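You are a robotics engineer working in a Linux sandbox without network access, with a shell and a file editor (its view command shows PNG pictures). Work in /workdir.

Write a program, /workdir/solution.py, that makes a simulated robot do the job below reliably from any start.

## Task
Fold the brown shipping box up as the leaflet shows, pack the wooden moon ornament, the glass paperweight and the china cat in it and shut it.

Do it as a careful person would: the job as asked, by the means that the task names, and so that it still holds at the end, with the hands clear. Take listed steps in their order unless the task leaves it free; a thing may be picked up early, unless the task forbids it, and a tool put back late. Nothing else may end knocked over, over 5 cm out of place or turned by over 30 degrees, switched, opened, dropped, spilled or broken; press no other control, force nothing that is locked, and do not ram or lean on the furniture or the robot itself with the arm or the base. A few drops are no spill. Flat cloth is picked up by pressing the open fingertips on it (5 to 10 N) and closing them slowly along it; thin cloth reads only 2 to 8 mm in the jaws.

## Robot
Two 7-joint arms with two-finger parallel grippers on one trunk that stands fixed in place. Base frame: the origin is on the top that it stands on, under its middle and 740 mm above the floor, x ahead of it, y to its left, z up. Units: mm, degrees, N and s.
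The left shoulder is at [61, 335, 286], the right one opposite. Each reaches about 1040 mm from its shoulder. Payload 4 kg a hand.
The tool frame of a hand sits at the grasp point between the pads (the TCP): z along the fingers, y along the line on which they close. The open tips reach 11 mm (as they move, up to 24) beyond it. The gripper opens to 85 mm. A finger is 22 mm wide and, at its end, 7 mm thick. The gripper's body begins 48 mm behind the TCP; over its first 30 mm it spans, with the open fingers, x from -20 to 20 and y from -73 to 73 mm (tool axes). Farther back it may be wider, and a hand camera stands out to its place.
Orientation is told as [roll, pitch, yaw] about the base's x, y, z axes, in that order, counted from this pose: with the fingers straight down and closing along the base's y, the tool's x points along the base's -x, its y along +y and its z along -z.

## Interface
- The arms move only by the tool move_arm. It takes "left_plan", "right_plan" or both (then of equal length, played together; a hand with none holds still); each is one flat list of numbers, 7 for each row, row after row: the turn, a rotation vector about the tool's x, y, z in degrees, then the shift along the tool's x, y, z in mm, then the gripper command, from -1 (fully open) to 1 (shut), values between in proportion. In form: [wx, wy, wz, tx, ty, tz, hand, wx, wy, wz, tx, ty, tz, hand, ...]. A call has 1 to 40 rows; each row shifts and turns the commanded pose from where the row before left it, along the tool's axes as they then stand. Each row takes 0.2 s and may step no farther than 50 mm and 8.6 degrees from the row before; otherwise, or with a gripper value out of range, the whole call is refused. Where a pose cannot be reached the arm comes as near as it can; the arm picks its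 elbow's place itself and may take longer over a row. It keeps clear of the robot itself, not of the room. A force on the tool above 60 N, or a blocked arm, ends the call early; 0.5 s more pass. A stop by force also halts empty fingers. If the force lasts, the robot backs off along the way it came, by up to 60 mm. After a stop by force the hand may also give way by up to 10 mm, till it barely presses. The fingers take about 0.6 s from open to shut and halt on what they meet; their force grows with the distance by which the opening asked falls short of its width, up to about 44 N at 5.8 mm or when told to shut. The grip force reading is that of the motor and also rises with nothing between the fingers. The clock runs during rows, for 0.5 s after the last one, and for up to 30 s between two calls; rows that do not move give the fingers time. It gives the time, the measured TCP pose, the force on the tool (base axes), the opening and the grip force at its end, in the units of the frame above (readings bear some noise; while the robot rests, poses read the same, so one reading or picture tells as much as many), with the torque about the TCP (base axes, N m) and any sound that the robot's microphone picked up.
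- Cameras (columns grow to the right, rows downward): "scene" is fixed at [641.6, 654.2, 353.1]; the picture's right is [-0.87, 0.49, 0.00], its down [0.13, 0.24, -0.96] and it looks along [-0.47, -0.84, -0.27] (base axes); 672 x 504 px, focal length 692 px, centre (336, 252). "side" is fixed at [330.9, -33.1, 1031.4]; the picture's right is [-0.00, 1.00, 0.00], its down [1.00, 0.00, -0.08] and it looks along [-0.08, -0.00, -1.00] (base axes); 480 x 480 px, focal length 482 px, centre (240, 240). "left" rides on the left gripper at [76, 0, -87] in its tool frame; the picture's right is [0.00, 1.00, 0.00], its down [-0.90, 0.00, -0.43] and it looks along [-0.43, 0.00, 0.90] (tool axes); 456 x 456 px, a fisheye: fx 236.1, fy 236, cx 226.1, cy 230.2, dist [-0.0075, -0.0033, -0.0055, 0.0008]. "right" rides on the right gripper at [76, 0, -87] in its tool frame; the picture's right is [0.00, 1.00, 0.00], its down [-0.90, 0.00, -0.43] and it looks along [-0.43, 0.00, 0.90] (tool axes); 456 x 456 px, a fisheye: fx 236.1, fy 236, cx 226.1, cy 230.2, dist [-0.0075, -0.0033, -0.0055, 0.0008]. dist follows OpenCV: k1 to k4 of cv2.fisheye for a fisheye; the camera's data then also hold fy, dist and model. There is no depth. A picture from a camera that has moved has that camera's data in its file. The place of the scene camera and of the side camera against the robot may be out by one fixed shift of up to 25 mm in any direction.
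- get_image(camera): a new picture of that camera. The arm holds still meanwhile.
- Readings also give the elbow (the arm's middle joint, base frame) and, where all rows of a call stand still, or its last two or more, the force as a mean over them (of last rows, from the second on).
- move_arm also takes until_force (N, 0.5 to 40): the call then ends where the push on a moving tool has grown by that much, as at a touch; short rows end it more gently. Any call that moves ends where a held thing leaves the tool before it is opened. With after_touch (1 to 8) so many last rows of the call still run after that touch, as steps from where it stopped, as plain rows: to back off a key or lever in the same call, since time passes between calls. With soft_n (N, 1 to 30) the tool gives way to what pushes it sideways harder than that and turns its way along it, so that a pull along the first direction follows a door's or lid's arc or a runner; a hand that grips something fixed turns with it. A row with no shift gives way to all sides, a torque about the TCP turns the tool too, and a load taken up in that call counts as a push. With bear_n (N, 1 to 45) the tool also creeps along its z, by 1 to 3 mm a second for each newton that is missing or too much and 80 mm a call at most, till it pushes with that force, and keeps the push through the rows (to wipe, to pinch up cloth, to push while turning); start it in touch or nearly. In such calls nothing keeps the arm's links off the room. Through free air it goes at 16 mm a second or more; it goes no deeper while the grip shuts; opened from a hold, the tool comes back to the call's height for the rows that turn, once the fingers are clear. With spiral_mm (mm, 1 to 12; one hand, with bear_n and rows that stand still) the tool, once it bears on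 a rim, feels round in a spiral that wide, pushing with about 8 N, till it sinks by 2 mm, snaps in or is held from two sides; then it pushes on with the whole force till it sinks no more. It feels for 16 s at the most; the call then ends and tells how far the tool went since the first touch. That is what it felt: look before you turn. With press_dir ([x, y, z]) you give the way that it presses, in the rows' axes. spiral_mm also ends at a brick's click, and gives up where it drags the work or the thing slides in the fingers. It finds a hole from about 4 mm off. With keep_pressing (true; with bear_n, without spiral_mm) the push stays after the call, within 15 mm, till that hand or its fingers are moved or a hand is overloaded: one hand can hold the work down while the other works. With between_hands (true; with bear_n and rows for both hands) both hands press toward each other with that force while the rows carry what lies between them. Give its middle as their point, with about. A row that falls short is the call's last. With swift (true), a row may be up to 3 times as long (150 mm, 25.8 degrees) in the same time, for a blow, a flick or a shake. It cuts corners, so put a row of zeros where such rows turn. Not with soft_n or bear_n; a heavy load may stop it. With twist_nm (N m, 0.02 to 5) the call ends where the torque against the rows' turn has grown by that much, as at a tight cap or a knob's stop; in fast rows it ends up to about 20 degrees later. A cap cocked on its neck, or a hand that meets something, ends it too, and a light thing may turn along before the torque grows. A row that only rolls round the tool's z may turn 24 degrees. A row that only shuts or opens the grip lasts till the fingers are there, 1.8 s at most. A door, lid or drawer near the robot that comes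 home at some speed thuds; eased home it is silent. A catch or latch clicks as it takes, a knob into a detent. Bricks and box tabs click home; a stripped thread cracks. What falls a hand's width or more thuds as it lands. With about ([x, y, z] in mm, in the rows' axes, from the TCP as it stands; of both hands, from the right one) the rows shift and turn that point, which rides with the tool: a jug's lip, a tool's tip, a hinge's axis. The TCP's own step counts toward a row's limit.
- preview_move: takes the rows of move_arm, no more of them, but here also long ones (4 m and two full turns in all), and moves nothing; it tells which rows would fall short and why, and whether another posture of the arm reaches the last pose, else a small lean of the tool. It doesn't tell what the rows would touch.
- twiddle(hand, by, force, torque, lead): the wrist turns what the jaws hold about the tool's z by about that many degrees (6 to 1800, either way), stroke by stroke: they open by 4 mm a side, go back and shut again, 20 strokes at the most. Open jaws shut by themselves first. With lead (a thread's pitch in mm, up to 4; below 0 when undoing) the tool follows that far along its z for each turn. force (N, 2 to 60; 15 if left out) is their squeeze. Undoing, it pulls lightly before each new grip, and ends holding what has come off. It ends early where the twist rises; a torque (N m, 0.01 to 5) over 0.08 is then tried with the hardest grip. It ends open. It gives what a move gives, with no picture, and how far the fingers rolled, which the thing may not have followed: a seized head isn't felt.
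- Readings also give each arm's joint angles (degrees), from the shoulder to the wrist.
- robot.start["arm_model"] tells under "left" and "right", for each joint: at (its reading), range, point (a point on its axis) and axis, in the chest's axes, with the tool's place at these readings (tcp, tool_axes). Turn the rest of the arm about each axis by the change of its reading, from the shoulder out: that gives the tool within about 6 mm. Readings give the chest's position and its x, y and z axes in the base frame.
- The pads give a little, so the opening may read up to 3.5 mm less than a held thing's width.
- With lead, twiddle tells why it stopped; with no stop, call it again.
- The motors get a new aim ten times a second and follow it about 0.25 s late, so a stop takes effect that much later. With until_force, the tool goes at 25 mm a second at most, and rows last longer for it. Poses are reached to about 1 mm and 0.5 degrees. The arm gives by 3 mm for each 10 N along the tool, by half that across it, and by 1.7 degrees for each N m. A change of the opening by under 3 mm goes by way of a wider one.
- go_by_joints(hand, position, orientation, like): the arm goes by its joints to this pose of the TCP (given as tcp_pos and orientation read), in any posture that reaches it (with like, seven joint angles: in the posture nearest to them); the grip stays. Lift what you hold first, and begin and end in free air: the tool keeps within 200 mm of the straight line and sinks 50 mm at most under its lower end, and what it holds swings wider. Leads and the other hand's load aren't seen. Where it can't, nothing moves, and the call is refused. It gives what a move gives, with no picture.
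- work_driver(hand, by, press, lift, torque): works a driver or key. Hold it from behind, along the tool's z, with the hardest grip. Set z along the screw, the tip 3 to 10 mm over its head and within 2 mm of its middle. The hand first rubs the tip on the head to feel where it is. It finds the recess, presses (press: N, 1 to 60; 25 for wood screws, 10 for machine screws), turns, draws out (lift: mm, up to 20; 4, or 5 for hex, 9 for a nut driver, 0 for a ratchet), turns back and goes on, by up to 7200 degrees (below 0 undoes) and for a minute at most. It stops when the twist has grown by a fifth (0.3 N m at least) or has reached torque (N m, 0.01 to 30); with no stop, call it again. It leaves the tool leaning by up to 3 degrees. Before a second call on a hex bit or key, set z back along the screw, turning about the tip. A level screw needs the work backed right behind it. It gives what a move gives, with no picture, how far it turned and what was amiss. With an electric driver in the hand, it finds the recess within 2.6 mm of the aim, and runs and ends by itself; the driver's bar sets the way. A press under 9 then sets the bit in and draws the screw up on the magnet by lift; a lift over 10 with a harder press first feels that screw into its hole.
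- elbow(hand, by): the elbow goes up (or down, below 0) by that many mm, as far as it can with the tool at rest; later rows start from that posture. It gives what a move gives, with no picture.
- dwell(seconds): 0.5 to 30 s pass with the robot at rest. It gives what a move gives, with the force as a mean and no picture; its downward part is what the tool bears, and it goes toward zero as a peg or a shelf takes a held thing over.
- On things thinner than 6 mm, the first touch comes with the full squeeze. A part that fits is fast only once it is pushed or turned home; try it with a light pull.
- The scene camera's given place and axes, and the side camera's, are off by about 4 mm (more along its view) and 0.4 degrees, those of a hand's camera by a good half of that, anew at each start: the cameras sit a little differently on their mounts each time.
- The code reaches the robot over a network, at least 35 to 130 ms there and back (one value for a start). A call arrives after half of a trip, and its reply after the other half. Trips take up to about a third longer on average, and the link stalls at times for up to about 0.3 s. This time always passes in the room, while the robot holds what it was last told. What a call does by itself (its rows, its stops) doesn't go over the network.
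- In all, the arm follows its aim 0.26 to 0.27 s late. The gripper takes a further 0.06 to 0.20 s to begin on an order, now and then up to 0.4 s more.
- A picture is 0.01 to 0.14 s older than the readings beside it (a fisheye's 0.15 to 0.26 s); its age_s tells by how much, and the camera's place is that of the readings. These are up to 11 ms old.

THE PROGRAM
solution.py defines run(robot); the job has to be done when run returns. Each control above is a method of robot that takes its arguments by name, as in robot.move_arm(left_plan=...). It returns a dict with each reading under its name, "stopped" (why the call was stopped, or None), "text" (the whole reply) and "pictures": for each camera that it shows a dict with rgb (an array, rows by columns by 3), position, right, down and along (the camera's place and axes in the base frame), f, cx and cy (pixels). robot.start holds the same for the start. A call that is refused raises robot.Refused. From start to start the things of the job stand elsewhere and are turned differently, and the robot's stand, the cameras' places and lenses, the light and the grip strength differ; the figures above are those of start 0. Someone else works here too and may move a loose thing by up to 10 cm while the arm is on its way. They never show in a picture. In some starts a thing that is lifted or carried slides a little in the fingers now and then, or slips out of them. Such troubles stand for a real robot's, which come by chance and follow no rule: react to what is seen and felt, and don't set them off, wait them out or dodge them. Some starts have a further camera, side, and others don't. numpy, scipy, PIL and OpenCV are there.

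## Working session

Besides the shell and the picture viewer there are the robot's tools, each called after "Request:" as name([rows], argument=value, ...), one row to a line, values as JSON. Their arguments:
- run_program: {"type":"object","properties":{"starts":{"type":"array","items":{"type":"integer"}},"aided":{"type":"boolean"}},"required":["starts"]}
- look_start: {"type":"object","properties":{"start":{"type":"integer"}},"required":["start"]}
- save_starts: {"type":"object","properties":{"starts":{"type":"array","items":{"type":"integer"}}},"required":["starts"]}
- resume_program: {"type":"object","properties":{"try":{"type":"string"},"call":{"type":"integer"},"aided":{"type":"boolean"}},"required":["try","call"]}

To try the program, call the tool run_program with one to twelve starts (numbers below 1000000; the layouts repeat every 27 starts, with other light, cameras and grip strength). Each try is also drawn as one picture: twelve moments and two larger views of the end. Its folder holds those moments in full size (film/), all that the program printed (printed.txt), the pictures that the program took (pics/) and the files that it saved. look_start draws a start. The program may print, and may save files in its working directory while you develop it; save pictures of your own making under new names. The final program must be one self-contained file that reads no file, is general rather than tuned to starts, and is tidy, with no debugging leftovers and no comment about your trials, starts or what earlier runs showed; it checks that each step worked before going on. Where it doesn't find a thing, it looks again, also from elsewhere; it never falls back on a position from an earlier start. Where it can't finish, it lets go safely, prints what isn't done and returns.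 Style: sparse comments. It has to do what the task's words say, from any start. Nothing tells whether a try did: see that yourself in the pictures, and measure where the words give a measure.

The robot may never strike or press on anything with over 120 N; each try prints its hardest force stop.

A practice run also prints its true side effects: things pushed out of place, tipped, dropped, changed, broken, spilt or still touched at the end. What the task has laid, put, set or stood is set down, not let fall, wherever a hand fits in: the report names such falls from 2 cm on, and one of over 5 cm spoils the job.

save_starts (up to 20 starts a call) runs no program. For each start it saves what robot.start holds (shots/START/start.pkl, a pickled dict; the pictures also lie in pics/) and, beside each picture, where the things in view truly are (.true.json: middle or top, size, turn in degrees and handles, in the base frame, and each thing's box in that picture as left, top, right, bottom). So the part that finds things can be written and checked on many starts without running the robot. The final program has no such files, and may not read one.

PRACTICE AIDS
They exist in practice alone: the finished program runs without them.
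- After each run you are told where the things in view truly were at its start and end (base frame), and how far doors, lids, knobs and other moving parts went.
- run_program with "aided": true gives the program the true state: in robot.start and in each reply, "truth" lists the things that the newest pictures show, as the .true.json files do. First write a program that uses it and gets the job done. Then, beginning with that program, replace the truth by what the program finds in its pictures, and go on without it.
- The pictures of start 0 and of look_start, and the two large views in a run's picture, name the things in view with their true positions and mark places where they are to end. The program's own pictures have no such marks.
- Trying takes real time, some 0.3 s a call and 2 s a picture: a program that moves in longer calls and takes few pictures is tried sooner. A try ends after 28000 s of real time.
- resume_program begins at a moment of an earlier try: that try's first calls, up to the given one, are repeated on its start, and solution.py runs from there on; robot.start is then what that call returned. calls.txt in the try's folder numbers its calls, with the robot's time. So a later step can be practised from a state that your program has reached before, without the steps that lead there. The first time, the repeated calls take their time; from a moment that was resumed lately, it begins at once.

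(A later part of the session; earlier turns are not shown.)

```bash
cd /workdir && cat src/g_steps.py
```

```text
# The steps

HOVER = 110


def holding(spots, card):
    ways = styles(spot=spots, yaw=any_yaw(90), lean=leans(20))
    return Role(ways, lambda way: [reach_to((*way.spot, z), way.yaw, way.lean) for z in (HOVER, 3)], card, bears=True)


class Step:
    """A step of the job. The working hand makes the fold while the other holds the box down.

    Subclasses give the name, the crease angles that result, the ways of each hand and the motion.
    """
    result, help, press, hold_height, gap, hover = {}, None, 42, 3, 0, HOVER
    footing = np.array([(x, y, 0) for x in (-60, 60) for y in (-50, 50)], float)

    def prepare(self, before):
        """Works out the card's shapes during the step, from its shape before."""
        self.before, self.after = before, before.folded(self.result)
        inside = vec(*product(range(-80, 81, 40), (-60, 0, 60), [10]))
        self.swept = np.vstack([inside, *(shape.raised()[::2] for shape in self.shapes())])

    def shapes(self):
        return [self.before, self.after]

    def card_except(self, *names):
        return self.before.folded(dict.fromkeys(names, 0)).raised()

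    @cached_property
    def hands_apart(self):
        if not self.help:
            return AMPLE
        (work, a), (helper, b) = (hand_at(role.p, role.axes, role.gap) for role in (self.work, self.help))
        return np.array([apart(way[:, None, None], a, helper, b).min((0, 2)) for way in work])

    def courses(self, plan):
        """The key poses of the two hands, in the box's frame."""
        path, held = self.path(plan.work), self.help and self.hold_pose(plan.help)
        return [raised_to(path[0], self.hover), *path], [raised_to(held, HOVER), shifted(held, -15 * UP)] if held else []

    def hold_pose(self, way):
        return reach_to((*way.spot, self.hold_height), way.yaw, way.lean)

    def consider(self, job):
        """Takes in whatever else than the box the step depends on."""

    def attempt(self, job):
        """One go at the step. Returns whether the pictures then show it done."""
        plan = arrange(self, job.box, job.room, job.arms)
        job.note('plan', step=self.name, plan=plan)
        if min(plan.margin, setting(self, job.box, job.room)) < LEAST:
            raise Trouble('there is no room for it')
        self.work.costs[self.work.ways.index(plan.work)] += 4
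        if not job.begin(plan, *([job.box.pose(pose) for pose in course] for course in self.courses(plan)), self.gap):
            raise Trouble('the arms would not reach')
        try:
            self.perform(job, plan)
            job.box = job.box.folded(self.result)
        except Trouble as trouble:
            print(f'While {self.name}: {trouble}.')
        job.lift_hands(plan.side)
        job.locate(job.look())
        return self.done(job)

    def perform(self, job, plan):
        worker, helper = job.arms[plan.side], job.arms[-plan.side]
        if self.help:
            job.hold(helper, self.hold_pose(plan.help), self.press)
        self.motion(job, worker, plan.work)

    def role(self, ways, card):
        def whole(path):
            return [raised_to(path[0], self.hover), *path, raised_to(path[-1], HOVER)]

        return Role(ways, lambda way: whole(self.path(way)), card, self.gap)


class Crease(Step):
    """Catches a flat panel by its edge, lifts it and bends it far enough to stay at its angle."""

    def __init__(self, name, panel, middle, width, offsets, bend, rest, spots):
        self.name, self.panel, self.width, self.bend, self.offsets, self.spots = name, panel, width, bend, offsets, spots
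        self.result = self.at(rest)
        self.frame = Frame(*middle, bearing(vec(*PANELS[panel][2])))
        self.footing = self.frame.point([(width + 32, 0, 0), (-100, 0, 0)])

    def at(self, angle):
        """The crease angles with the panel at this one. Ears that hang on it get splayed by the table."""
        return {self.panel: angle} | {name: -30 * (angle > 50) for name, panel in PANELS.items() if panel[0] == self.panel}

    def shapes(self):
        return [self.before.folded(self.at(angle)) for angle in (45, 90, self.bend)]

    @cached_property
    def work(self):
        ways = styles(along=self.offsets, yaw={0: 0, 180: .5}, tilt=tilts(12, 22))
        return self.role(ways, self.before.raised())

    @cached_property
    def help(self):
        spots = {tuple(self.frame.point([*spot, 0])[:2]): cost for spot, cost in self.spots.items()}
        return holding(spots, np.vstack([shape.raised() for shape in self.shapes()]))

    def pose(self, way, out, z, lean=6):
        return self.frame.pose(reach_to((out, way.along, z), way.yaw, (-lean, way.tilt), (-11, 0)))

    def path(self, way):
        end = self.width * cosd(self.bend)
        return [self.pose(way, self.width + 9, 0), self.pose(way, .7 * self.width, .7 * self.width),
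                self.pose(way, end, 25, 0), self.pose(way, end, 15, 0)]

    def motion(self, job, arm, way):
        w, k, angle = self.width, self.width / 45.5, job.box.angles[self.panel]
        outward = job.box.axes @ self.frame.axes[:, 0]
        ground = beyond = 0

        def stroke(*points):
            job.move(arm, *[job.box.pose(self.pose(way, out + beyond, z + ground, *lean)) for out, z, *lean in points])

        if angle < 22:
            ground = job.touch(arm, job.box.pose(self.pose(way, w + 9, 0)))
            out = w - 13
            stroke((w + 4, -.5), (w - .5, -1), (w - 6.5, -1.5), (out, -2))
            for _ in range(3):
                lack = 21 - arm.force @ outward
                if lack > 2:
                    out -= min(8, lack)
                    stroke((out, -2))
            give = arm.lag @ outward
            beyond = out + give - w
            job.note('edge', beyond=beyond, give=give, ground=ground, force=arm.force @ outward)
            if arm.force @ outward < 13 or not -16 < beyond < 8:
                raise Trouble('the finger missed the edge')
            stroke(*[(w * cosd(t) - give * share, w * sind(t) - 2) for t, share in
                     ((3, 1), (6, 1), (10, 1), (14, 1), (18, 1), (22, 1), (26, .95), (31, .85), (36, .75), (42, .6))])
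        else:
            stroke((w * cosd(angle) + 14, 60, 3), (w * cosd(angle) + 12, min(29 * k, w * sind(angle) - 10), 3))
        stroke(*[(out * k, 29 * k, lean) for out, lean in ((19, 5), (14, 4), (9, 2), (4, 0), (-2, 0))
                 if out * k < w * cosd(angle) + 10])
        if self.bend > 135:
            out, z = -.85 * w - 10, w * sind(self.bend) + 1
            stroke(*[(u * k, v * k, 0) for u, v in ((-9, 30), (-17, 30), (-27, 28), (-38, 24))],
                   *[(out, max(z, v * k), 0) for v in (20, 13, 0)])
            job.dwell(6)
            stroke(*[(u * k, v * k, 0) for u, v in ((-36, 26), (-23, 34), (-9, 38), (6, 38), (21, 38))])
        else:
            job.dwell(1)
            stroke(*[(out, 24, 0) for out in (6, 12, 20, 30, 40)])

    def done(self, job):
        job.choose([self.at(angle) for angle in range(0, 125, 5)])
        return job.box.angles[self.panel] > (74 if self.bend > 135 else 28)


class Ear(Step):
    """Sweeps one of the side walls' ears round into the box."""
    press = 15

    def __init__(self, name, panel, across, end):
        self.name, self.panel, self.across, self.end, self.result = name, panel, across, end, {panel: 90}

    def shapes(self):
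        return [self.before.folded({self.panel: angle}) for angle in (-35, 30, 90, 150)]

    @cached_property
    def work(self):
        # A hand that leans onto the ear's top edge tips the wall, and the ear then digs into the card below.
        away = {lean: cost for lean, cost in leans(14, 26).items() if toward(15) * (self.across, self.end) @ lean >= 0}
        return self.role(styles(yaw={0: 0, 90: 1, 180: 0, 270: 1}, lean=away), self.card_except(self.panel))

    @cached_property
    def help(self):
        spots = {(x, y): abs(x) / 40 for x, y in ((0, 220), (-55, 190), (55, 190), (0, -150), (-60, -150), (60, -150))}
        return holding(spots | {(0, -self.end * 30): 1}, np.vstack([shape.raised() for shape in self.shapes()]))

    def pose(self, way, angle, clear):
        along, behind = vec(-self.across * sind(angle), self.end * cosd(angle)), vec(self.across * cosd(angle), self.end * sind(angle))
        half = np.abs(vec(*behind, 0) @ down(way.yaw)[:, :2]) @ (11, 4.6)
        slant = min(0, behind @ way.lean) * -.3
        spot = vec(self.across * 100, self.end * 73.4) + 40 * along + (1.5 + half + slant + clear) * behind
        return reach_to((*spot, 9 + norm(vec(*way.lean)) / 7), way.yaw, way.lean)

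    def beside_wall(self, way, x):
        return reach_to((self.across * x, self.end * 58, 35), way.yaw, way.lean, (-self.across * (4.6 if way.yaw % 180 else 11), 0))

    def path(self, way):
        return [*(self.pose(way, angle, 0) for angle in (-50, 20, 90, 150)), self.beside_wall(way, 114)]

    def motion(self, job, arm, way):
        first = min(job.box.angles[self.panel], 40) - 12

        def stroke(angles, clear):
            job.move(arm, *[job.box.pose(self.pose(way, angle, clear)) for angle in angles])

        start = job.box.pose(self.pose(way, first, 10))
        job.move(arm, raised_to(start, 65), raised_to(start, 30), start, step=20, rest=0)
        stroke(np.linspace(first + 5, max(30, first + 10), 5), -1)
        job.note('ear', force=job.box.axes.T @ arm.force)
        if norm(arm.force) > 7:
            stroke([15, 0], 6)
            raise Trouble('the ear caught on the card')
        stroke(np.linspace(45, 150, 9), -1)
        job.dwell(3)
        stroke(np.linspace(150, 80, 5), 2)
        # The wall has given way outward, and only an upright one will stop the front.
        outside, upright = (job.box.pose(self.beside_wall(way, x)) for x in (114, 94.5))
        job.move(arm, raised_to(arm.aim, 65), raised_to(outside, 65), outside, upright, step=20)
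        job.note('upright', force=job.box.axes.T @ arm.force)
        job.dwell(1.5)
        job.move(arm, outside, step=10)

    def done(self, job):
        return job.measure(self.panel, range(-50, 111, 10)) > 66


def on_front(angles, reach=44):
    """Where a point of the inner wall is, this far from the rim, as the front's three creases bend: y and z."""
    slopes, lengths = np.cumsum(angles), vec(45, 6.7, reach)
    return vec(-76.5 - lengths @ cosd(slopes), lengths @ sind(slopes))


class FrontUp(Step):
    """One open finger lifts the front's free edge by friction, so that the other gets under it and raises it."""
    name, result, gap = 'raising the front', {'front': 48, 'rim': 2, 'inner': 1}, WIDE
    footing = np.array([(-90, -205, 0), (90, -205, 0), (0, 60, 0)], float)

    def shapes(self):
        return [self.before.folded({'front': angle}) for angle in (20, 50, 95)]

    @cached_property
    def work(self):
        return self.role(styles(hand={1: 0, -1: 0}, yaw={-90: 0, 90: .5}, lean={0: 0, 10: 4, -10: 6}), ())

    @cached_property
    def help(self):
        spots = {(0, 50): 0, (-40, 50): 1, (40, 50): 1, (0, 25): 0, (-45, 20): 1, (45, 20): 1}
        return holding(spots, np.vstack([shape.raised() for shape in self.shapes()]))

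    @staticmethod
    def pose(way, finger, y, z, roll=0, skew=0):
        k = way.hand
        pose = reach_to((0, 0, z), way.yaw, (-k * roll, way.lean), (finger * k * 45.5, 11), OPEN_TIP)
        return Frame(k * (43 + finger * 45.5), y, k * skew).pose(pose)

    def path(self, way):
        return [self.pose(way, 1, -183, 0), self.pose(way, -1, -140, 50), self.pose(way, -1, -76, 64)]

    def motion(self, job, arm, way):
        def stroke(*poses, spin=8):
            job.move(arm, *[job.box.pose(self.pose(way, *pose)) for pose in poses], spin=spin)

        def edge(angles, push, drop=0):
            return on_front(angles) + (push + 1.2, ground - drop)

        angle = job.box.angles['front']
        if angle < 18:
            ground = job.touch(arm, job.box.pose(self.pose(way, 1, -183, 0, -1, 4)))
            y = -174
            stroke(*[(1, u, ground - .3, -1, 4) for u in (-180, -177, y)])
            while arm.force @ job.box.axes[:, 1] > -4 and y < -163:
                y += 2
                stroke((1, y, ground - .3, -1, 4))
            force = -arm.force @ job.box.axes[:, 1]
            push = y + 171 + (9 - force) / 1.35
            job.note('front edge', y=y, force=force, push=push, ground=ground)
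            stroke((1, *edge((0, 0, 0), push, 1), -1, 4), *[(1, *edge((t, t, t), push), -1, 4) for t in (2, 4, 6)])
            stroke((1, *edge((6, 6, 6), push), 8, 4), spin=5)
            drop = 91 * sind(8)
            stroke((1, *edge((6, 6, 6), push), 8, 0), (-1, *edge((6, 6, 6), push, drop), 8, -3), spin=2)
            stroke((-1, *edge((10, 9, 8), push - .5, drop), 4, -3), (-1, *edge((15, 12, 11), push - .5, drop), 0, -2),
                   *[(-1, *edge((t, 14, 12), push - .5, drop + more)) for t, more in ((22, 0), (30, 0), (40, 3), (50, 8))])
        else:
            y, z = -76.5 - 95 * cosd(angle), max(6, min(64, 95 * sind(angle) - 20))
            stroke((-1, y - 14, 90), (-1, y - 14, z), (-1, y + 8, z))
        stroke((-1, -112, 68), (-1, -98, 66), (-1, -86, 64), (-1, -76, 64))
        job.dwell(3)
        stroke((-1, -100, 60), (-1, -135, 55), (-1, -165, 55), (-1, -180, 60))

    def done(self, job):
        return job.measure('front', range(0, 91, 8)) > 32


class RollOver(Step):
    """Bends the front's rim and inner wall over the ears, so that their creases take a set."""
    name, result, press, hover = 'rolling the front over', {'front': 54, 'rim': 55, 'inner': 25}, 28, 120
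    SHAPES = [dict(front=front, rim=rim, inner=inner) for front in (20, 38, 52)
              for rim, inner in ((1, 1), (20, 1), (42, 2), (45, 13), (55, 25), (58, 45), (90, 10))]

    def shapes(self):
        return [self.before, self.before.folded({'front': 92, 'rim': 30, 'inner': 5}), self.before.folded({'front': 90, 'rim': 90})]

    @cached_property
    def work(self):
        return self.role(styles(x={0: 0, 15: 1.5, -15: 1.5}, yaw={-90: 0, 90: .5}, tilt=tilts(12, 24)), ())

    @cached_property
    def help(self):
        spots = {(0, 58): 0, (-40, 55): 1, (40, 55): 1, (0, 100): 3}
        return holding(spots, np.vstack([shape.raised() for shape in self.shapes()]))

    @staticmethod
    def pose(way, y, z, lean=0):
        return reach_to((way.x, y, z), way.yaw, (way.tilt, lean))

    @staticmethod
    def bends(box):
        return vec(*(box.angles[name] for name in ('front', 'rim', 'inner')))

    def swing(self, box, reach, behind, onward):
        """A fingertip's way down behind the inner wall, along with it till the front stands, and on through these points."""
        front, *rest = self.bends(box)
        y = min(on_front((front - 12, *rest), length)[0] for length in (reach, 44)) - 6 - behind
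        points = [(y, 105), (y, on_front((front - 6, *rest), reach)[1])]
        points += [on_front((angle, *rest), reach) + (-behind, 1.5) for angle in np.linspace(front, 88, 4)]
< truncated lines 317-447 >
...   def done(self, job):
        return job.measure('back', range(0, 71, 5)) > 28


class Carry(Step):
    """Takes an ornament and sets it down elsewhere. The hand keeps its lean, so the ornament stays upright."""
    gap, LEANS = 70, tilts(12, 24, 34, 44)

    @staticmethod
    def grasp(frame, yaw, lean, z):
        return frame.pose(reach_to((0, 0, z + 13 + abs(lean) / 7), yaw, toward(yaw, lean), end=10 * UP))

    def setting_down(self, frame, yaws, **options):
        return Role(styles(yaw=yaws, lean=self.LEANS), lambda way: [self.grasp(frame, way.yaw, way.lean, z) for z in (65, 3)],
                    gap=self.gap, **options)

    def consider(self, job):
        """Finds each arm's best grasp for each lean, with the ornament where it now stands."""
        place, turns = self.ornament.place, self.ornament.turns
        if place:
            skews = {yaw: abs(wrap(yaw * 360 / turns)) * turns / 360 * (turns > 10) for yaw in range(0, 360, 15)}
            ways = styles(yaw={yaw: min(skew / 4, 9) for yaw, skew in skews.items() if skew < 20 or turns > 90}, lean=dict.fromkeys(self.LEANS, 0))
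            role = Role(ways, lambda way: [self.grasp(place, way.yaw, way.lean, z) for z in (85, 0)], gap=self.gap, with_box=False)
            job.update_room(self.ornament)
            self.grasps = {}
            for side, arm in job.arms.items():
                rated = role.rate(side, None, job.room, arm)
                order = (rated.margins - rated.costs).argsort()
                best = {role.ways[k].lean: (role.ways[k].yaw, rated.margins[k] - role.ways[k].cost) for k in order}
                self.grasps[side] = {lean: yaw for lean, (yaw, _) in best.items()}
                self.work.limits[side] = vec(*[best[way.lean][1] for way in self.work.ways])
            job.update_room()

    def approach(self, job):
        """Brings an open hand over the ornament, as often as it turns out to stand elsewhere."""
        ornament = self.ornament
        for _ in range(4):
            expected = ornament.place or job.search(ornament)
            self.consider(job)
            plan = arrange(self, job.box, job.room, job.arms)
            job.note('carry', plan=plan, yaw=plan.margin > LEAST and self.grasps[plan.side][plan.work.lean])
            if plan.margin < LEAST:
                raise Trouble('no hand can get at it')
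            arm, yaw = job.arms[plan.side], self.grasps[plan.side][plan.work.lean]
            arm.opening = 78
            over = self.grasp(expected, yaw, plan.work.lean, 85)
            drop = self.grasp(self.goal(job), plan.work.yaw, plan.work.lean, 65)
            job.travel({job.arms[-plan.side]: job.clear_of(arm, between(over, [drop], 150, 40) + [over]), arm: over})
            place = job.sight(ornament, job.look(arm))
            if place and norm(place.origin - expected.origin) < 20:
                turned = wrap((place.yaw - expected.yaw) * 360 / ornament.turns) * ornament.turns / 360
                if abs(turned) < 16:
                    return plan, Frame(*place.origin[:2], expected.yaw + turned * (ornament.turns > 10) + yaw)
        raise Trouble('it was not where it was last seen')

    def take(self, job, arm, spot, lean):
        ornament = self.ornament
        job.move(arm, self.grasp(spot, 0, lean, 42), step=25)
        if not job.sight(ornament, job.look(arm)) or norm(ornament.place.origin - spot.origin) > 9:
            raise Trouble('it was moved')
        if job.move(arm, self.grasp(spot, 0, lean, 0), step=5, until_force=5):
            raise Trouble('a finger came down on something')
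        job.grip(arm, 0)
        job.note('grasp', gap=arm.gap, force=arm.force)
        if not ornament.width - 7 < arm.gap < 62:
            raise Trouble('the fingers missed it')
        arm.carrying = True
        job.update_room(ornament)
        job.move(arm, self.grasp(spot, 0, lean, 16), step=8)

    def attempt(self, job):
        job.outlook = None
        plan, spot = self.approach(job)
        arm, way = job.arms[plan.side], plan.work

        def setting(z):
            return self.grasp(self.goal(job), way.yaw, way.lean, z + 3)

        try:
            self.take(job, arm, spot, way.lean)
            width = arm.gap
            for _ in range(3):
                job.travel({arm: setting(62)})
                if arm.gap < width - 8:
                    raise Trouble('it slipped out of the fingers')
                if job.locate(job.look()) < 10:
                    break
            job.move(arm, setting(62), setting(22), step=15, rest=1)
            job.move(arm, setting(-8), step=3, until_force=2.5)
            job.note('set', z=arm.pose[0][2] - setting(0)[0][2], gap=arm.gap)
            self.ornament.place, arm.carrying = self.goal(job).inner(0, 0, way.yaw + self.ornament.place.yaw - spot.yaw), False
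            job.grip(arm, width + 12)
            job.move(arm, setting(20), setting(100), step=20)
        except Trouble as trouble:
            print(f'While {self.name}: {trouble}.')
            job.put_down(arm)
            job.lift(arm, HOVER)
        job.locate(job.look())
        done = bool(self.ornament.place and job.sight(self.ornament, job.views)) and self.done(job)
        job.update_room()
        return done


class SetAside(Carry):
    """Takes an ornament out of the way of the folding."""

    def __init__(self, ornament, spot):
        self.name, self.ornament, self.spot = f'setting the {ornament.name} aside', ornament, Frame(*spot, 0)
        self.work = self.setting_down(self.spot, any_yaw(45), with_box=False)

    def goal(self, job):
        return self.spot

    def done(self, job):
        return norm(self.ornament.place.origin - self.spot.origin) < 40


class Pack(Carry):
    def __init__(self, ornament):
        self.name, self.ornament = f'packing the {ornament.name}', ornament

    @cached_property
    def work(self):
        slot = self.ornament.slot
        return self.setting_down(Frame(*slot, 0), any_yaw(180 if abs(slot[0]) > 20 else 90), card=self.before.raised())

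    def goal(self, job):
        """The spot nearest to its own that the packed ornaments leave free."""
        others = [job.box.local(other.place.origin)[:2] for other in job.ornaments if other.packed]
        slots = vec(*product(range(-60, 61, 4), range(-22, 39, 6)))
        room = np.min([np.full(len(slots), 62), *(norm(slots - other) for other in others)], 0)
        return job.box.inner(*slots[(room - norm(slots - self.ornament.slot) / 20).argmax()], 0)

    def done(self, job):
        x, y = job.box.local(self.ornament.place.origin)[:2]
        self.ornament.packed = abs(x) < 70 and -40 < y < 52
        return self.ornament.packed


class Preclose(Step):
    """Bends the lid over the box, up to where its wings would meet the sides, so that its crease takes a set."""
    name, result, press, hold_height, hover = 'creasing the lid', {'back': 49, 'lid': 28}, 20, 48, 170

    def shapes(self):
        return [self.before, self.before.folded({'back': 80}), self.before.folded({'back': 90, 'lid': 50})]

    @cached_property
    def work(self):
        return self.role(styles(x={0: 0, 30: 1, -30: 1}, yaw={90: 0, -90: 4}, tilt=tilts(14, 28)), ())

    @cached_property
    def help(self):
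        ways = styles(x={0: 0, 45: .5, -45: .5}, yaw={-90: 0}, tilt=tilts(15, 28), lean={-4: 2, -12: 0, -22: 1})
        return Role(ways, lambda way: [raised_to(self.hold_pose(way), HOVER), self.hold_pose(way)])

    def hold_pose(self, way):
        return reach_to((way.x, -74, 48), way.yaw, (way.tilt, way.lean), (0, 11))

    @staticmethod
    def on_lid(way, slope):
        return reach_to((way.x, 78 - 120 * cosd(slope) + 1.5 * sind(slope), 46.5 + 120 * sind(slope) + 1.5 * cosd(slope)),
                        way.yaw, (way.tilt, 15), (0, -11))

    def path(self, way):
        return [shifted(lid_edge(way, 30, 0), 14 * Y), lid_edge(way, 70, 12), self.on_lid(way, 80), self.on_lid(way, 40)]

    def motion(self, job, arm, way):
        def stroke(*poses):
            job.move(arm, *[job.box.pose(pose) for pose in poses])

        stroke(self.path(way)[0], *[lid_edge(way, t, t / 6) for t in (40, 50, 60, 70, 80)],
               *[self.on_lid(way, slope) for slope in (95, 85, 75, 65, 55, 48, 43, 39)])
        job.dwell(6)
        stroke(*[self.on_lid(way, slope) for slope in (45, 55, 65, 75, 85, 95, 105)], lid_edge(way, 60, 10),
               shifted(lid_edge(way, 60, 10), vec(0, 20, 60)))

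    def done(self, job):
        job.measure('lid', range(0, 51, 6))
        return job.box.angles['back'] + job.box.angles['lid'] > 58


class TuckWings(Step):
    """Both hands squeeze the wings in and carry the lid down till the wings are inside the walls."""
    name, result, hover = 'tucking the wings in', {'back': 76, 'lid': 76, 'wing+': 88, 'wing-': 88}, 190

    def shapes(self):
        return [self.before, self.before.folded({'back': 75, 'lid': 45}), self.after]

    def hand(self, across):
        return self.role(styles(across={across: 0}, yaw={0: 0, 180: 0}, tilt=tilts(16, 30)), ())

    work = cached_property(lambda self: self.hand(1))
    help = cached_property(lambda self: self.hand(-1))

    @staticmethod
    def pose(way, back, lid, half, depth, tilt, lean):
        slope, k = back + lid, way.across
        y, z = vec(76.5, 1.5) + toward(back, 45) + toward(slope, 92) + toward(slope + 90, depth)
        p, axes = reach_to((0, 0, 0), way.yaw, (lean * k, 0), (-11 * k, 0))
        pitch = turn(X, -np.clip(tilt + way.tilt, -36, 36))
        return vec(k * half, y, z) + pitch @ p, pitch @ axes

    def path(self, way):
        return [self.pose(way, 49, 28, 138, 0, -23, 3), self.pose(way, 49, 28, 95, 17, -23, 14),
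                self.pose(way, 80, 45, 95, 17, -5, 14), self.pose(way, 90, 74, 95, 17, 0, 14), self.pose(way, 90, 74, 115, 17, 0, 14)]

    def courses(self, plan):
        return [[raised_to(self.path(way)[0], self.hover), *self.path(way)] for way in (plan.work, plan.help)]

    def perform(self, job, plan):
        ways = {job.arms[plan.side]: plan.work, job.arms[-plan.side]: plan.help}
        back, lid = job.box.angles['back'], job.box.angles['lid']
        wing, tilt = min(job.box.angles['wing+'], job.box.angles['wing-'], 50) - 5, max(-30, min(0, 54 - back - lid))

        def stroke(*points, step=45):
            job.play({arm: between(arm.aim, [job.box.pose(self.pose(way, *point)) for point in points], step) for arm, way in ways.items()})
            job.note('tuck', at=points[-1], forces=[job.box.axes.T @ arm.force for arm in ways])

        def depth(angle):
            return 15 - 37.4 * (1 - sind(angle))

        stroke((back, lid, 108 + 37.4 * cosd(wing), depth(wing), tilt, 3), step=20)
        stroke(*[(back, lid, 96 + 37.4 * cosd(t) - 3.5 * k, depth(t), tilt, 3)
                 for k, t in zip(np.linspace(0, 1, 9), np.linspace(wing, 90, 9))])
        half = 92.5
        stroke((back, lid, half, 17, tilt, 14))
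        for _ in range(2):
            half = 95.3 - np.mean([way.across * arm.lag @ job.box.axes[:, 0] for arm, way in ways.items()])
            stroke((back, lid, half, 17, tilt, 14))
        if min(way.across * arm.force @ job.box.axes[:, 0] for arm, way in ways.items()) < 2:
            stroke((back, lid, 135, 10, tilt, 8))
            raise Trouble('the fingers missed the wings')
        stroke(*[(back + (90 - back) * k, lid + (48 - lid) * k, half, 17, tilt * (1 - k), 14) for k in np.linspace(0, 1, 15)[1:]])
        for angle in (54, 60, 66, 74):
            stroke((90, angle - 3, half, 17, 0, 14), (90, angle, half, 17, 0, 14))
            if sum(arm.force[2] for arm in ways) > 14:
                break
        stroke(*[(90, angle, out, 17, 0, 14) for out in (96, 102, 115)])

    def done(self, job):
        return job.choose([self.after.angles, self.before.angles]) == 0


class Shut(Step):
    """Presses the lid home with one finger, while the other holds the flap back till it is inside the front."""
    name, result, hover, gap = 'shutting the lid', {'back': 90, 'lid': 91}, 150, 45

    @cached_property
    def work(self):
        return self.role(styles(x={0: 0, 25: 1, -25: 1}, yaw={0: 0, 180: 0}, tilt=tilts(12, 24)), ())

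    def pose(self, way, y, z):
        """By the front finger's pad."""
        return reach_to((way.x, y + self.gap / 2, z + abs(way.tilt) / 5), way.yaw, (way.tilt, 0), end=21.5 * UP)

    def path(self, way):
        return [self.pose(way, -76, 120), self.pose(way, -55, 45)]

    def motion(self, job, arm, way):
        def stroke(*points):
            for point in points:
                job.move(arm, job.box.pose(self.pose(way, *point)), step=8)
                job.note('shut', at=point, force=job.box.axes.T @ arm.force)
                if norm(arm.force) > 14:
                    return False
            return True

        self.home = False
        job.move(arm, job.box.pose(self.pose(way, -76, 110)), step=20, rest=0)
        if not stroke((-76, 82), (-56, 78), (-53, 70), (-53, 61)):
            raise Trouble('the flap would not go in')
        stroke((-60, 85), (-45, 85), (-45, 60), (-45, 52), (-45, 47), (-45, 43))
        self.home = job.box.pose(self.pose(way, -45, 49))[0][2] > arm.pose[0][2]
        job.dwell(3)
        job.move(arm, shifted(arm.aim, 25 * UP), step=5)

    def done(self, job):
        return self.home and job.choose([self.after.angles, self.before.angles]) == 0


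def all_steps(things):
    """The job's steps, in groups within which the order is free."""
    floor = {(x, y): (159 + x) / 25 + abs(y) / 40 for x in (-159, -125, -99) for y in (0, 45, -45)}
    lid = {(-140, 0): 0, (-140, -45): 1, (-140, 35): 1, (-110, -50): 2, (-110, 35): 2}
    walls = [Crease(f'folding the {name} side up', 'side' + tag, (99 * s, 0), 45.5, {0: 0, 35: 2, -35: 2}, 156, 87, floor)
             for name, tag, s in (('right', '+', 1), ('left', '-', -1))]
    ears = [Ear(f'folding the {name} {end} ear in', f'{end} ear{tag}', s, e)
            for end, e in (('front', -1), ('back', 1)) for name, tag, s in (('right', '+', 1), ('left', '-', -1))]
    wings = [Crease(f'creasing the {name} wing', 'wing' + tag, (94.6 * s, 207), 37.4, {0: 0, 20: 1.5, -20: 1.5}, 92, 46,
                    {(u, v * s): cost for (u, v), cost in lid.items()}) for name, tag, s in (('right', '+', 1), ('left', '-', -1))]
    flap = Crease('creasing the flap', 'flap', (0, 264.6), 38.4, {0: 0, 40: 1, -40: 1}, 171, 98,
                  {(-125, 0): 0, (-125, 45): 1, (-125, -45): 1})
    groups = [walls, ears, [FrontUp()], [RollOver()], [LockFront()], wings + [flap], [BackUp()], *([Pack(thing)] for thing in things),
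              [Preclose()], [TuckWings()], [Shut()]]
    shape = Box(0, 0, 0)
    for group in groups:
        before, shape = shape, shape.folded({name: angle for step in group for name, angle in step.result.items()})
        for step in group:
            step.prepare(shape.folded({name: before.angles[name] for name in step.result}))
    return groups
```

```bash
cd /workdir && sed -n 312,450p src/g_steps.py
```

```text
        """A fingertip's way down behind the inner wall, along with it till the front stands, and on through these points."""
        front, *rest = self.bends(box)
        y = min(on_front((front - 12, *rest), length)[0] for length in (reach, 44)) - 6 - behind
        points = [(y, 105), (y, on_front((front - 6, *rest), reach)[1])]
        points += [on_front((angle, *rest), reach) + (-behind, 1.5) for angle in np.linspace(front, 88, 4)]
        return points + [(y, min(z, points[-1][1] + 1)) for y, z in onward if y > points[-1][0]]

    def path(self, way):
        return [self.pose(way, -172, 56), self.pose(way, -80, 84), self.pose(way, -30, 68),
                self.pose(way, -28, 35, 12), self.pose(way, -46, 15, 12)]

    def motion(self, job, arm, way):
        def stroke(*points):
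            job.move(arm, *[job.box.pose(self.pose(way, *point, 12)) for point in points], step=6)
            job.note('roll', at=points[-1], force=job.box.axes.T @ arm.force)

        onward = (-73, 84), (-59, 80), (-51, 75), (-44, 71), (-37, 69), (-30, 68)
        job.move(arm, *[job.box.pose(self.pose(way, *point)) for point in self.swing(job.box, 30, 11, onward)], step=20)
        # The edge now lies under the fingertip, which draws the front back off the ears.
        stroke((-31, 67), (-34, 63), (-36, 58), (-36, 50))
        for point in (-35, 42), (-35, 35), (-36, 28), (-39, 22), (-44, 18):
            stroke(point)
            if norm(arm.force) > 20:
                break
        job.dwell(2)
        stroke((-30, point[1] + 10), (-30, 55))

    def done(self, job):
        job.choose(self.SHAPES)
        return job.box.angles['rim'] > 32


class LockFront(RollOver):
    """Takes the inner wall down with one finger, squeezes it to the front and presses the rim till the tabs are home."""
    name, result, gap = 'locking the front', {'front': 89, 'rim': 89, 'inner': 90}, 45

    @cached_property
    def work(self):
        return self.role(styles(x={0: 0, 15: 1, -15: 1}, yaw={0: 0, 180: 0}, tilt=tilts(12, 24)), ())

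    def pose(self, way, y, z, gap=gap):
        """By the inner finger's pad."""
        return super().pose(way, y - gap / 2, z + abs(way.tilt) / 5)

    def path(self, way):
        return [self.pose(way, -112, 60), self.pose(way, -40, 35), self.pose(way, -50, 5), self.pose(way, -68, 5, 9)]

    def motion(self, job, arm, way):
        def stroke(*points, step=8):
            job.move(arm, *[job.box.pose(self.pose(way, *point, max(arm.opening, 9))) for point in points], step=step)
            job.note('roll', at=points[-1], force=job.box.axes.T @ arm.force, gap=arm.gap)
            if norm(arm.force) > 26:
                raise Trouble('the inner wall jammed')

        onward = [(-60, 55), (-48, 50)]
        stroke(*(self.swing(job.box, 22, 4.6, onward) if job.box.angles['inner'] < 70 else [(-48, 105), (-48, 50)]), step=20)
        stroke((-42, 43), (-40, 35))
        stroke((-40, 26), (-43, 18))
        stroke((-46, 11), (-49, 5))
        for arm.opening, y, z in ((36, -53, 4.5), (28, -57, 4.5), (0, -68, 5.5), (0, -68, 5.5)):
            stroke((y, z))
        if arm.gap > 12:
            stroke((-68, 11), step=2)
        squeezed = arm.gap < 12
        job.grip(arm, 22 if squeezed else self.gap)
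        job.lift(arm, 70)
        if not squeezed:
            raise Trouble('the inner wall would not come to the front')
        arm.opening = 0
        job.touch(arm, job.box.pose(reach_to((way.x, -73, 48 + abs(way.tilt) / 5), way.yaw, (way.tilt, 0))), above=10)
        for _ in range(7):
            if arm.force[2] < 22:
                job.move(arm, shifted(arm.aim, -3 * UP))
        job.note('rim', z=tip_of(arm.pose)[2], force=arm.force, clicks=job.clicks)

    def done(self, job):
        if job.choose([self.result, *self.SHAPES]) or job.clicks < 2:
            return False
        job.box = job.box.folded(self.result)
        return True


def lid_edge(way, angle, lean, drop=15):
    """A closed hand behind the far edge of the lid, with the back and lid raised as one."""
    return reach_to((way.x, 76.5 + 189 * cosd(angle), 1.5 + 189 * sind(angle) - drop), way.yaw, (way.tilt, lean), (0, -11))


class BackUp(Step):
    """Lifts the lid by its flap, then pushes the back up from behind so that it stays raised."""
    name, result, press, gap = 'raising the back', {'back': 41}, 25, 30

    def shapes(self):
        return [self.before.folded({'back': angle}) for angle in (0, 30, 60, 90)]

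    @cached_property
    def work(self):
        return self.role(styles(x={0: 0, 35: 1, -35: 1}, grip={0: 0, 180: 0}, yaw={90: 0, -90: 4}, tilt=tilts(14, 28)), ())

    @cached_property
    def help(self):
        return holding({(0, -20): 0, (-35, -20): .5, (35, -20): .5}, np.vstack([shape.raised() for shape in self.shapes()]))

    @staticmethod
    def pinch(way, angle):
        p, axes = reach_to((way.x, 261, 20), way.grip, (way.tilt, -8), end=14 * UP)
        hinge = vec(way.x, 76.5, 1.5)
        return hinge + turn(X, angle) @ (p - hinge) * (1 + angle / 1500), turn(X, .9 * angle) @ axes

    def path(self, way):
        return [self.pinch(way, 0), self.pinch(way, 36), lid_edge(way, 5, 0), lid_edge(way, 50, 8), lid_edge(way, 94, 16)]

    def motion(self, job, arm, way):
        def stroke(*poses, **options):
            job.move(arm, *[job.box.pose(pose) for pose in poses], **options)

        angle = job.box.angles['back']
        if angle < 6:
            stroke(raised_to(self.pinch(way, 0), 55), self.pinch(way, 0), step=15, rest=0)
            job.grip(arm, 0)
            if not 1 < arm.gap < 7:
                job.grip(arm, self.gap)
                raise Trouble('the fingers missed the flap')
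            stroke(*[self.pinch(way, t) for t in range(4, 37, 4)])
            job.dwell(3)
            stroke(*[self.pinch(way, t) for t in range(32, 15, -4)])
            job.grip(arm, self.gap)
            job.move(arm, shifted(arm.aim, -55 * arm.aim[1][:, 2]), rest=0)
            angle = 7
        start = shifted(lid_edge(way, angle, 0), 16 * Y)
        arm.opening = 0
        job.travel({arm: job.box.pose(raised_to(start, 110 + 2 * angle))})
        stroke(start, *[lid_edge(way, t, max(0, t - 40) / 3.4) for t in (7, 12, 17, 23, 30, 40, 50, 60, 70, 80, 88, 94) if t >= angle], step=30)
        job.dwell(5)
        stroke(*[lid_edge(way, t, max(0, t - 40) / 4) for t in (80, 70, 60, 50, 40, 32)], shifted(lid_edge(way, 32, 0), vec(0, 20, 70)))

    def done(self, job):
        return job.measure('back', range(0, 71, 5)) > 28
```

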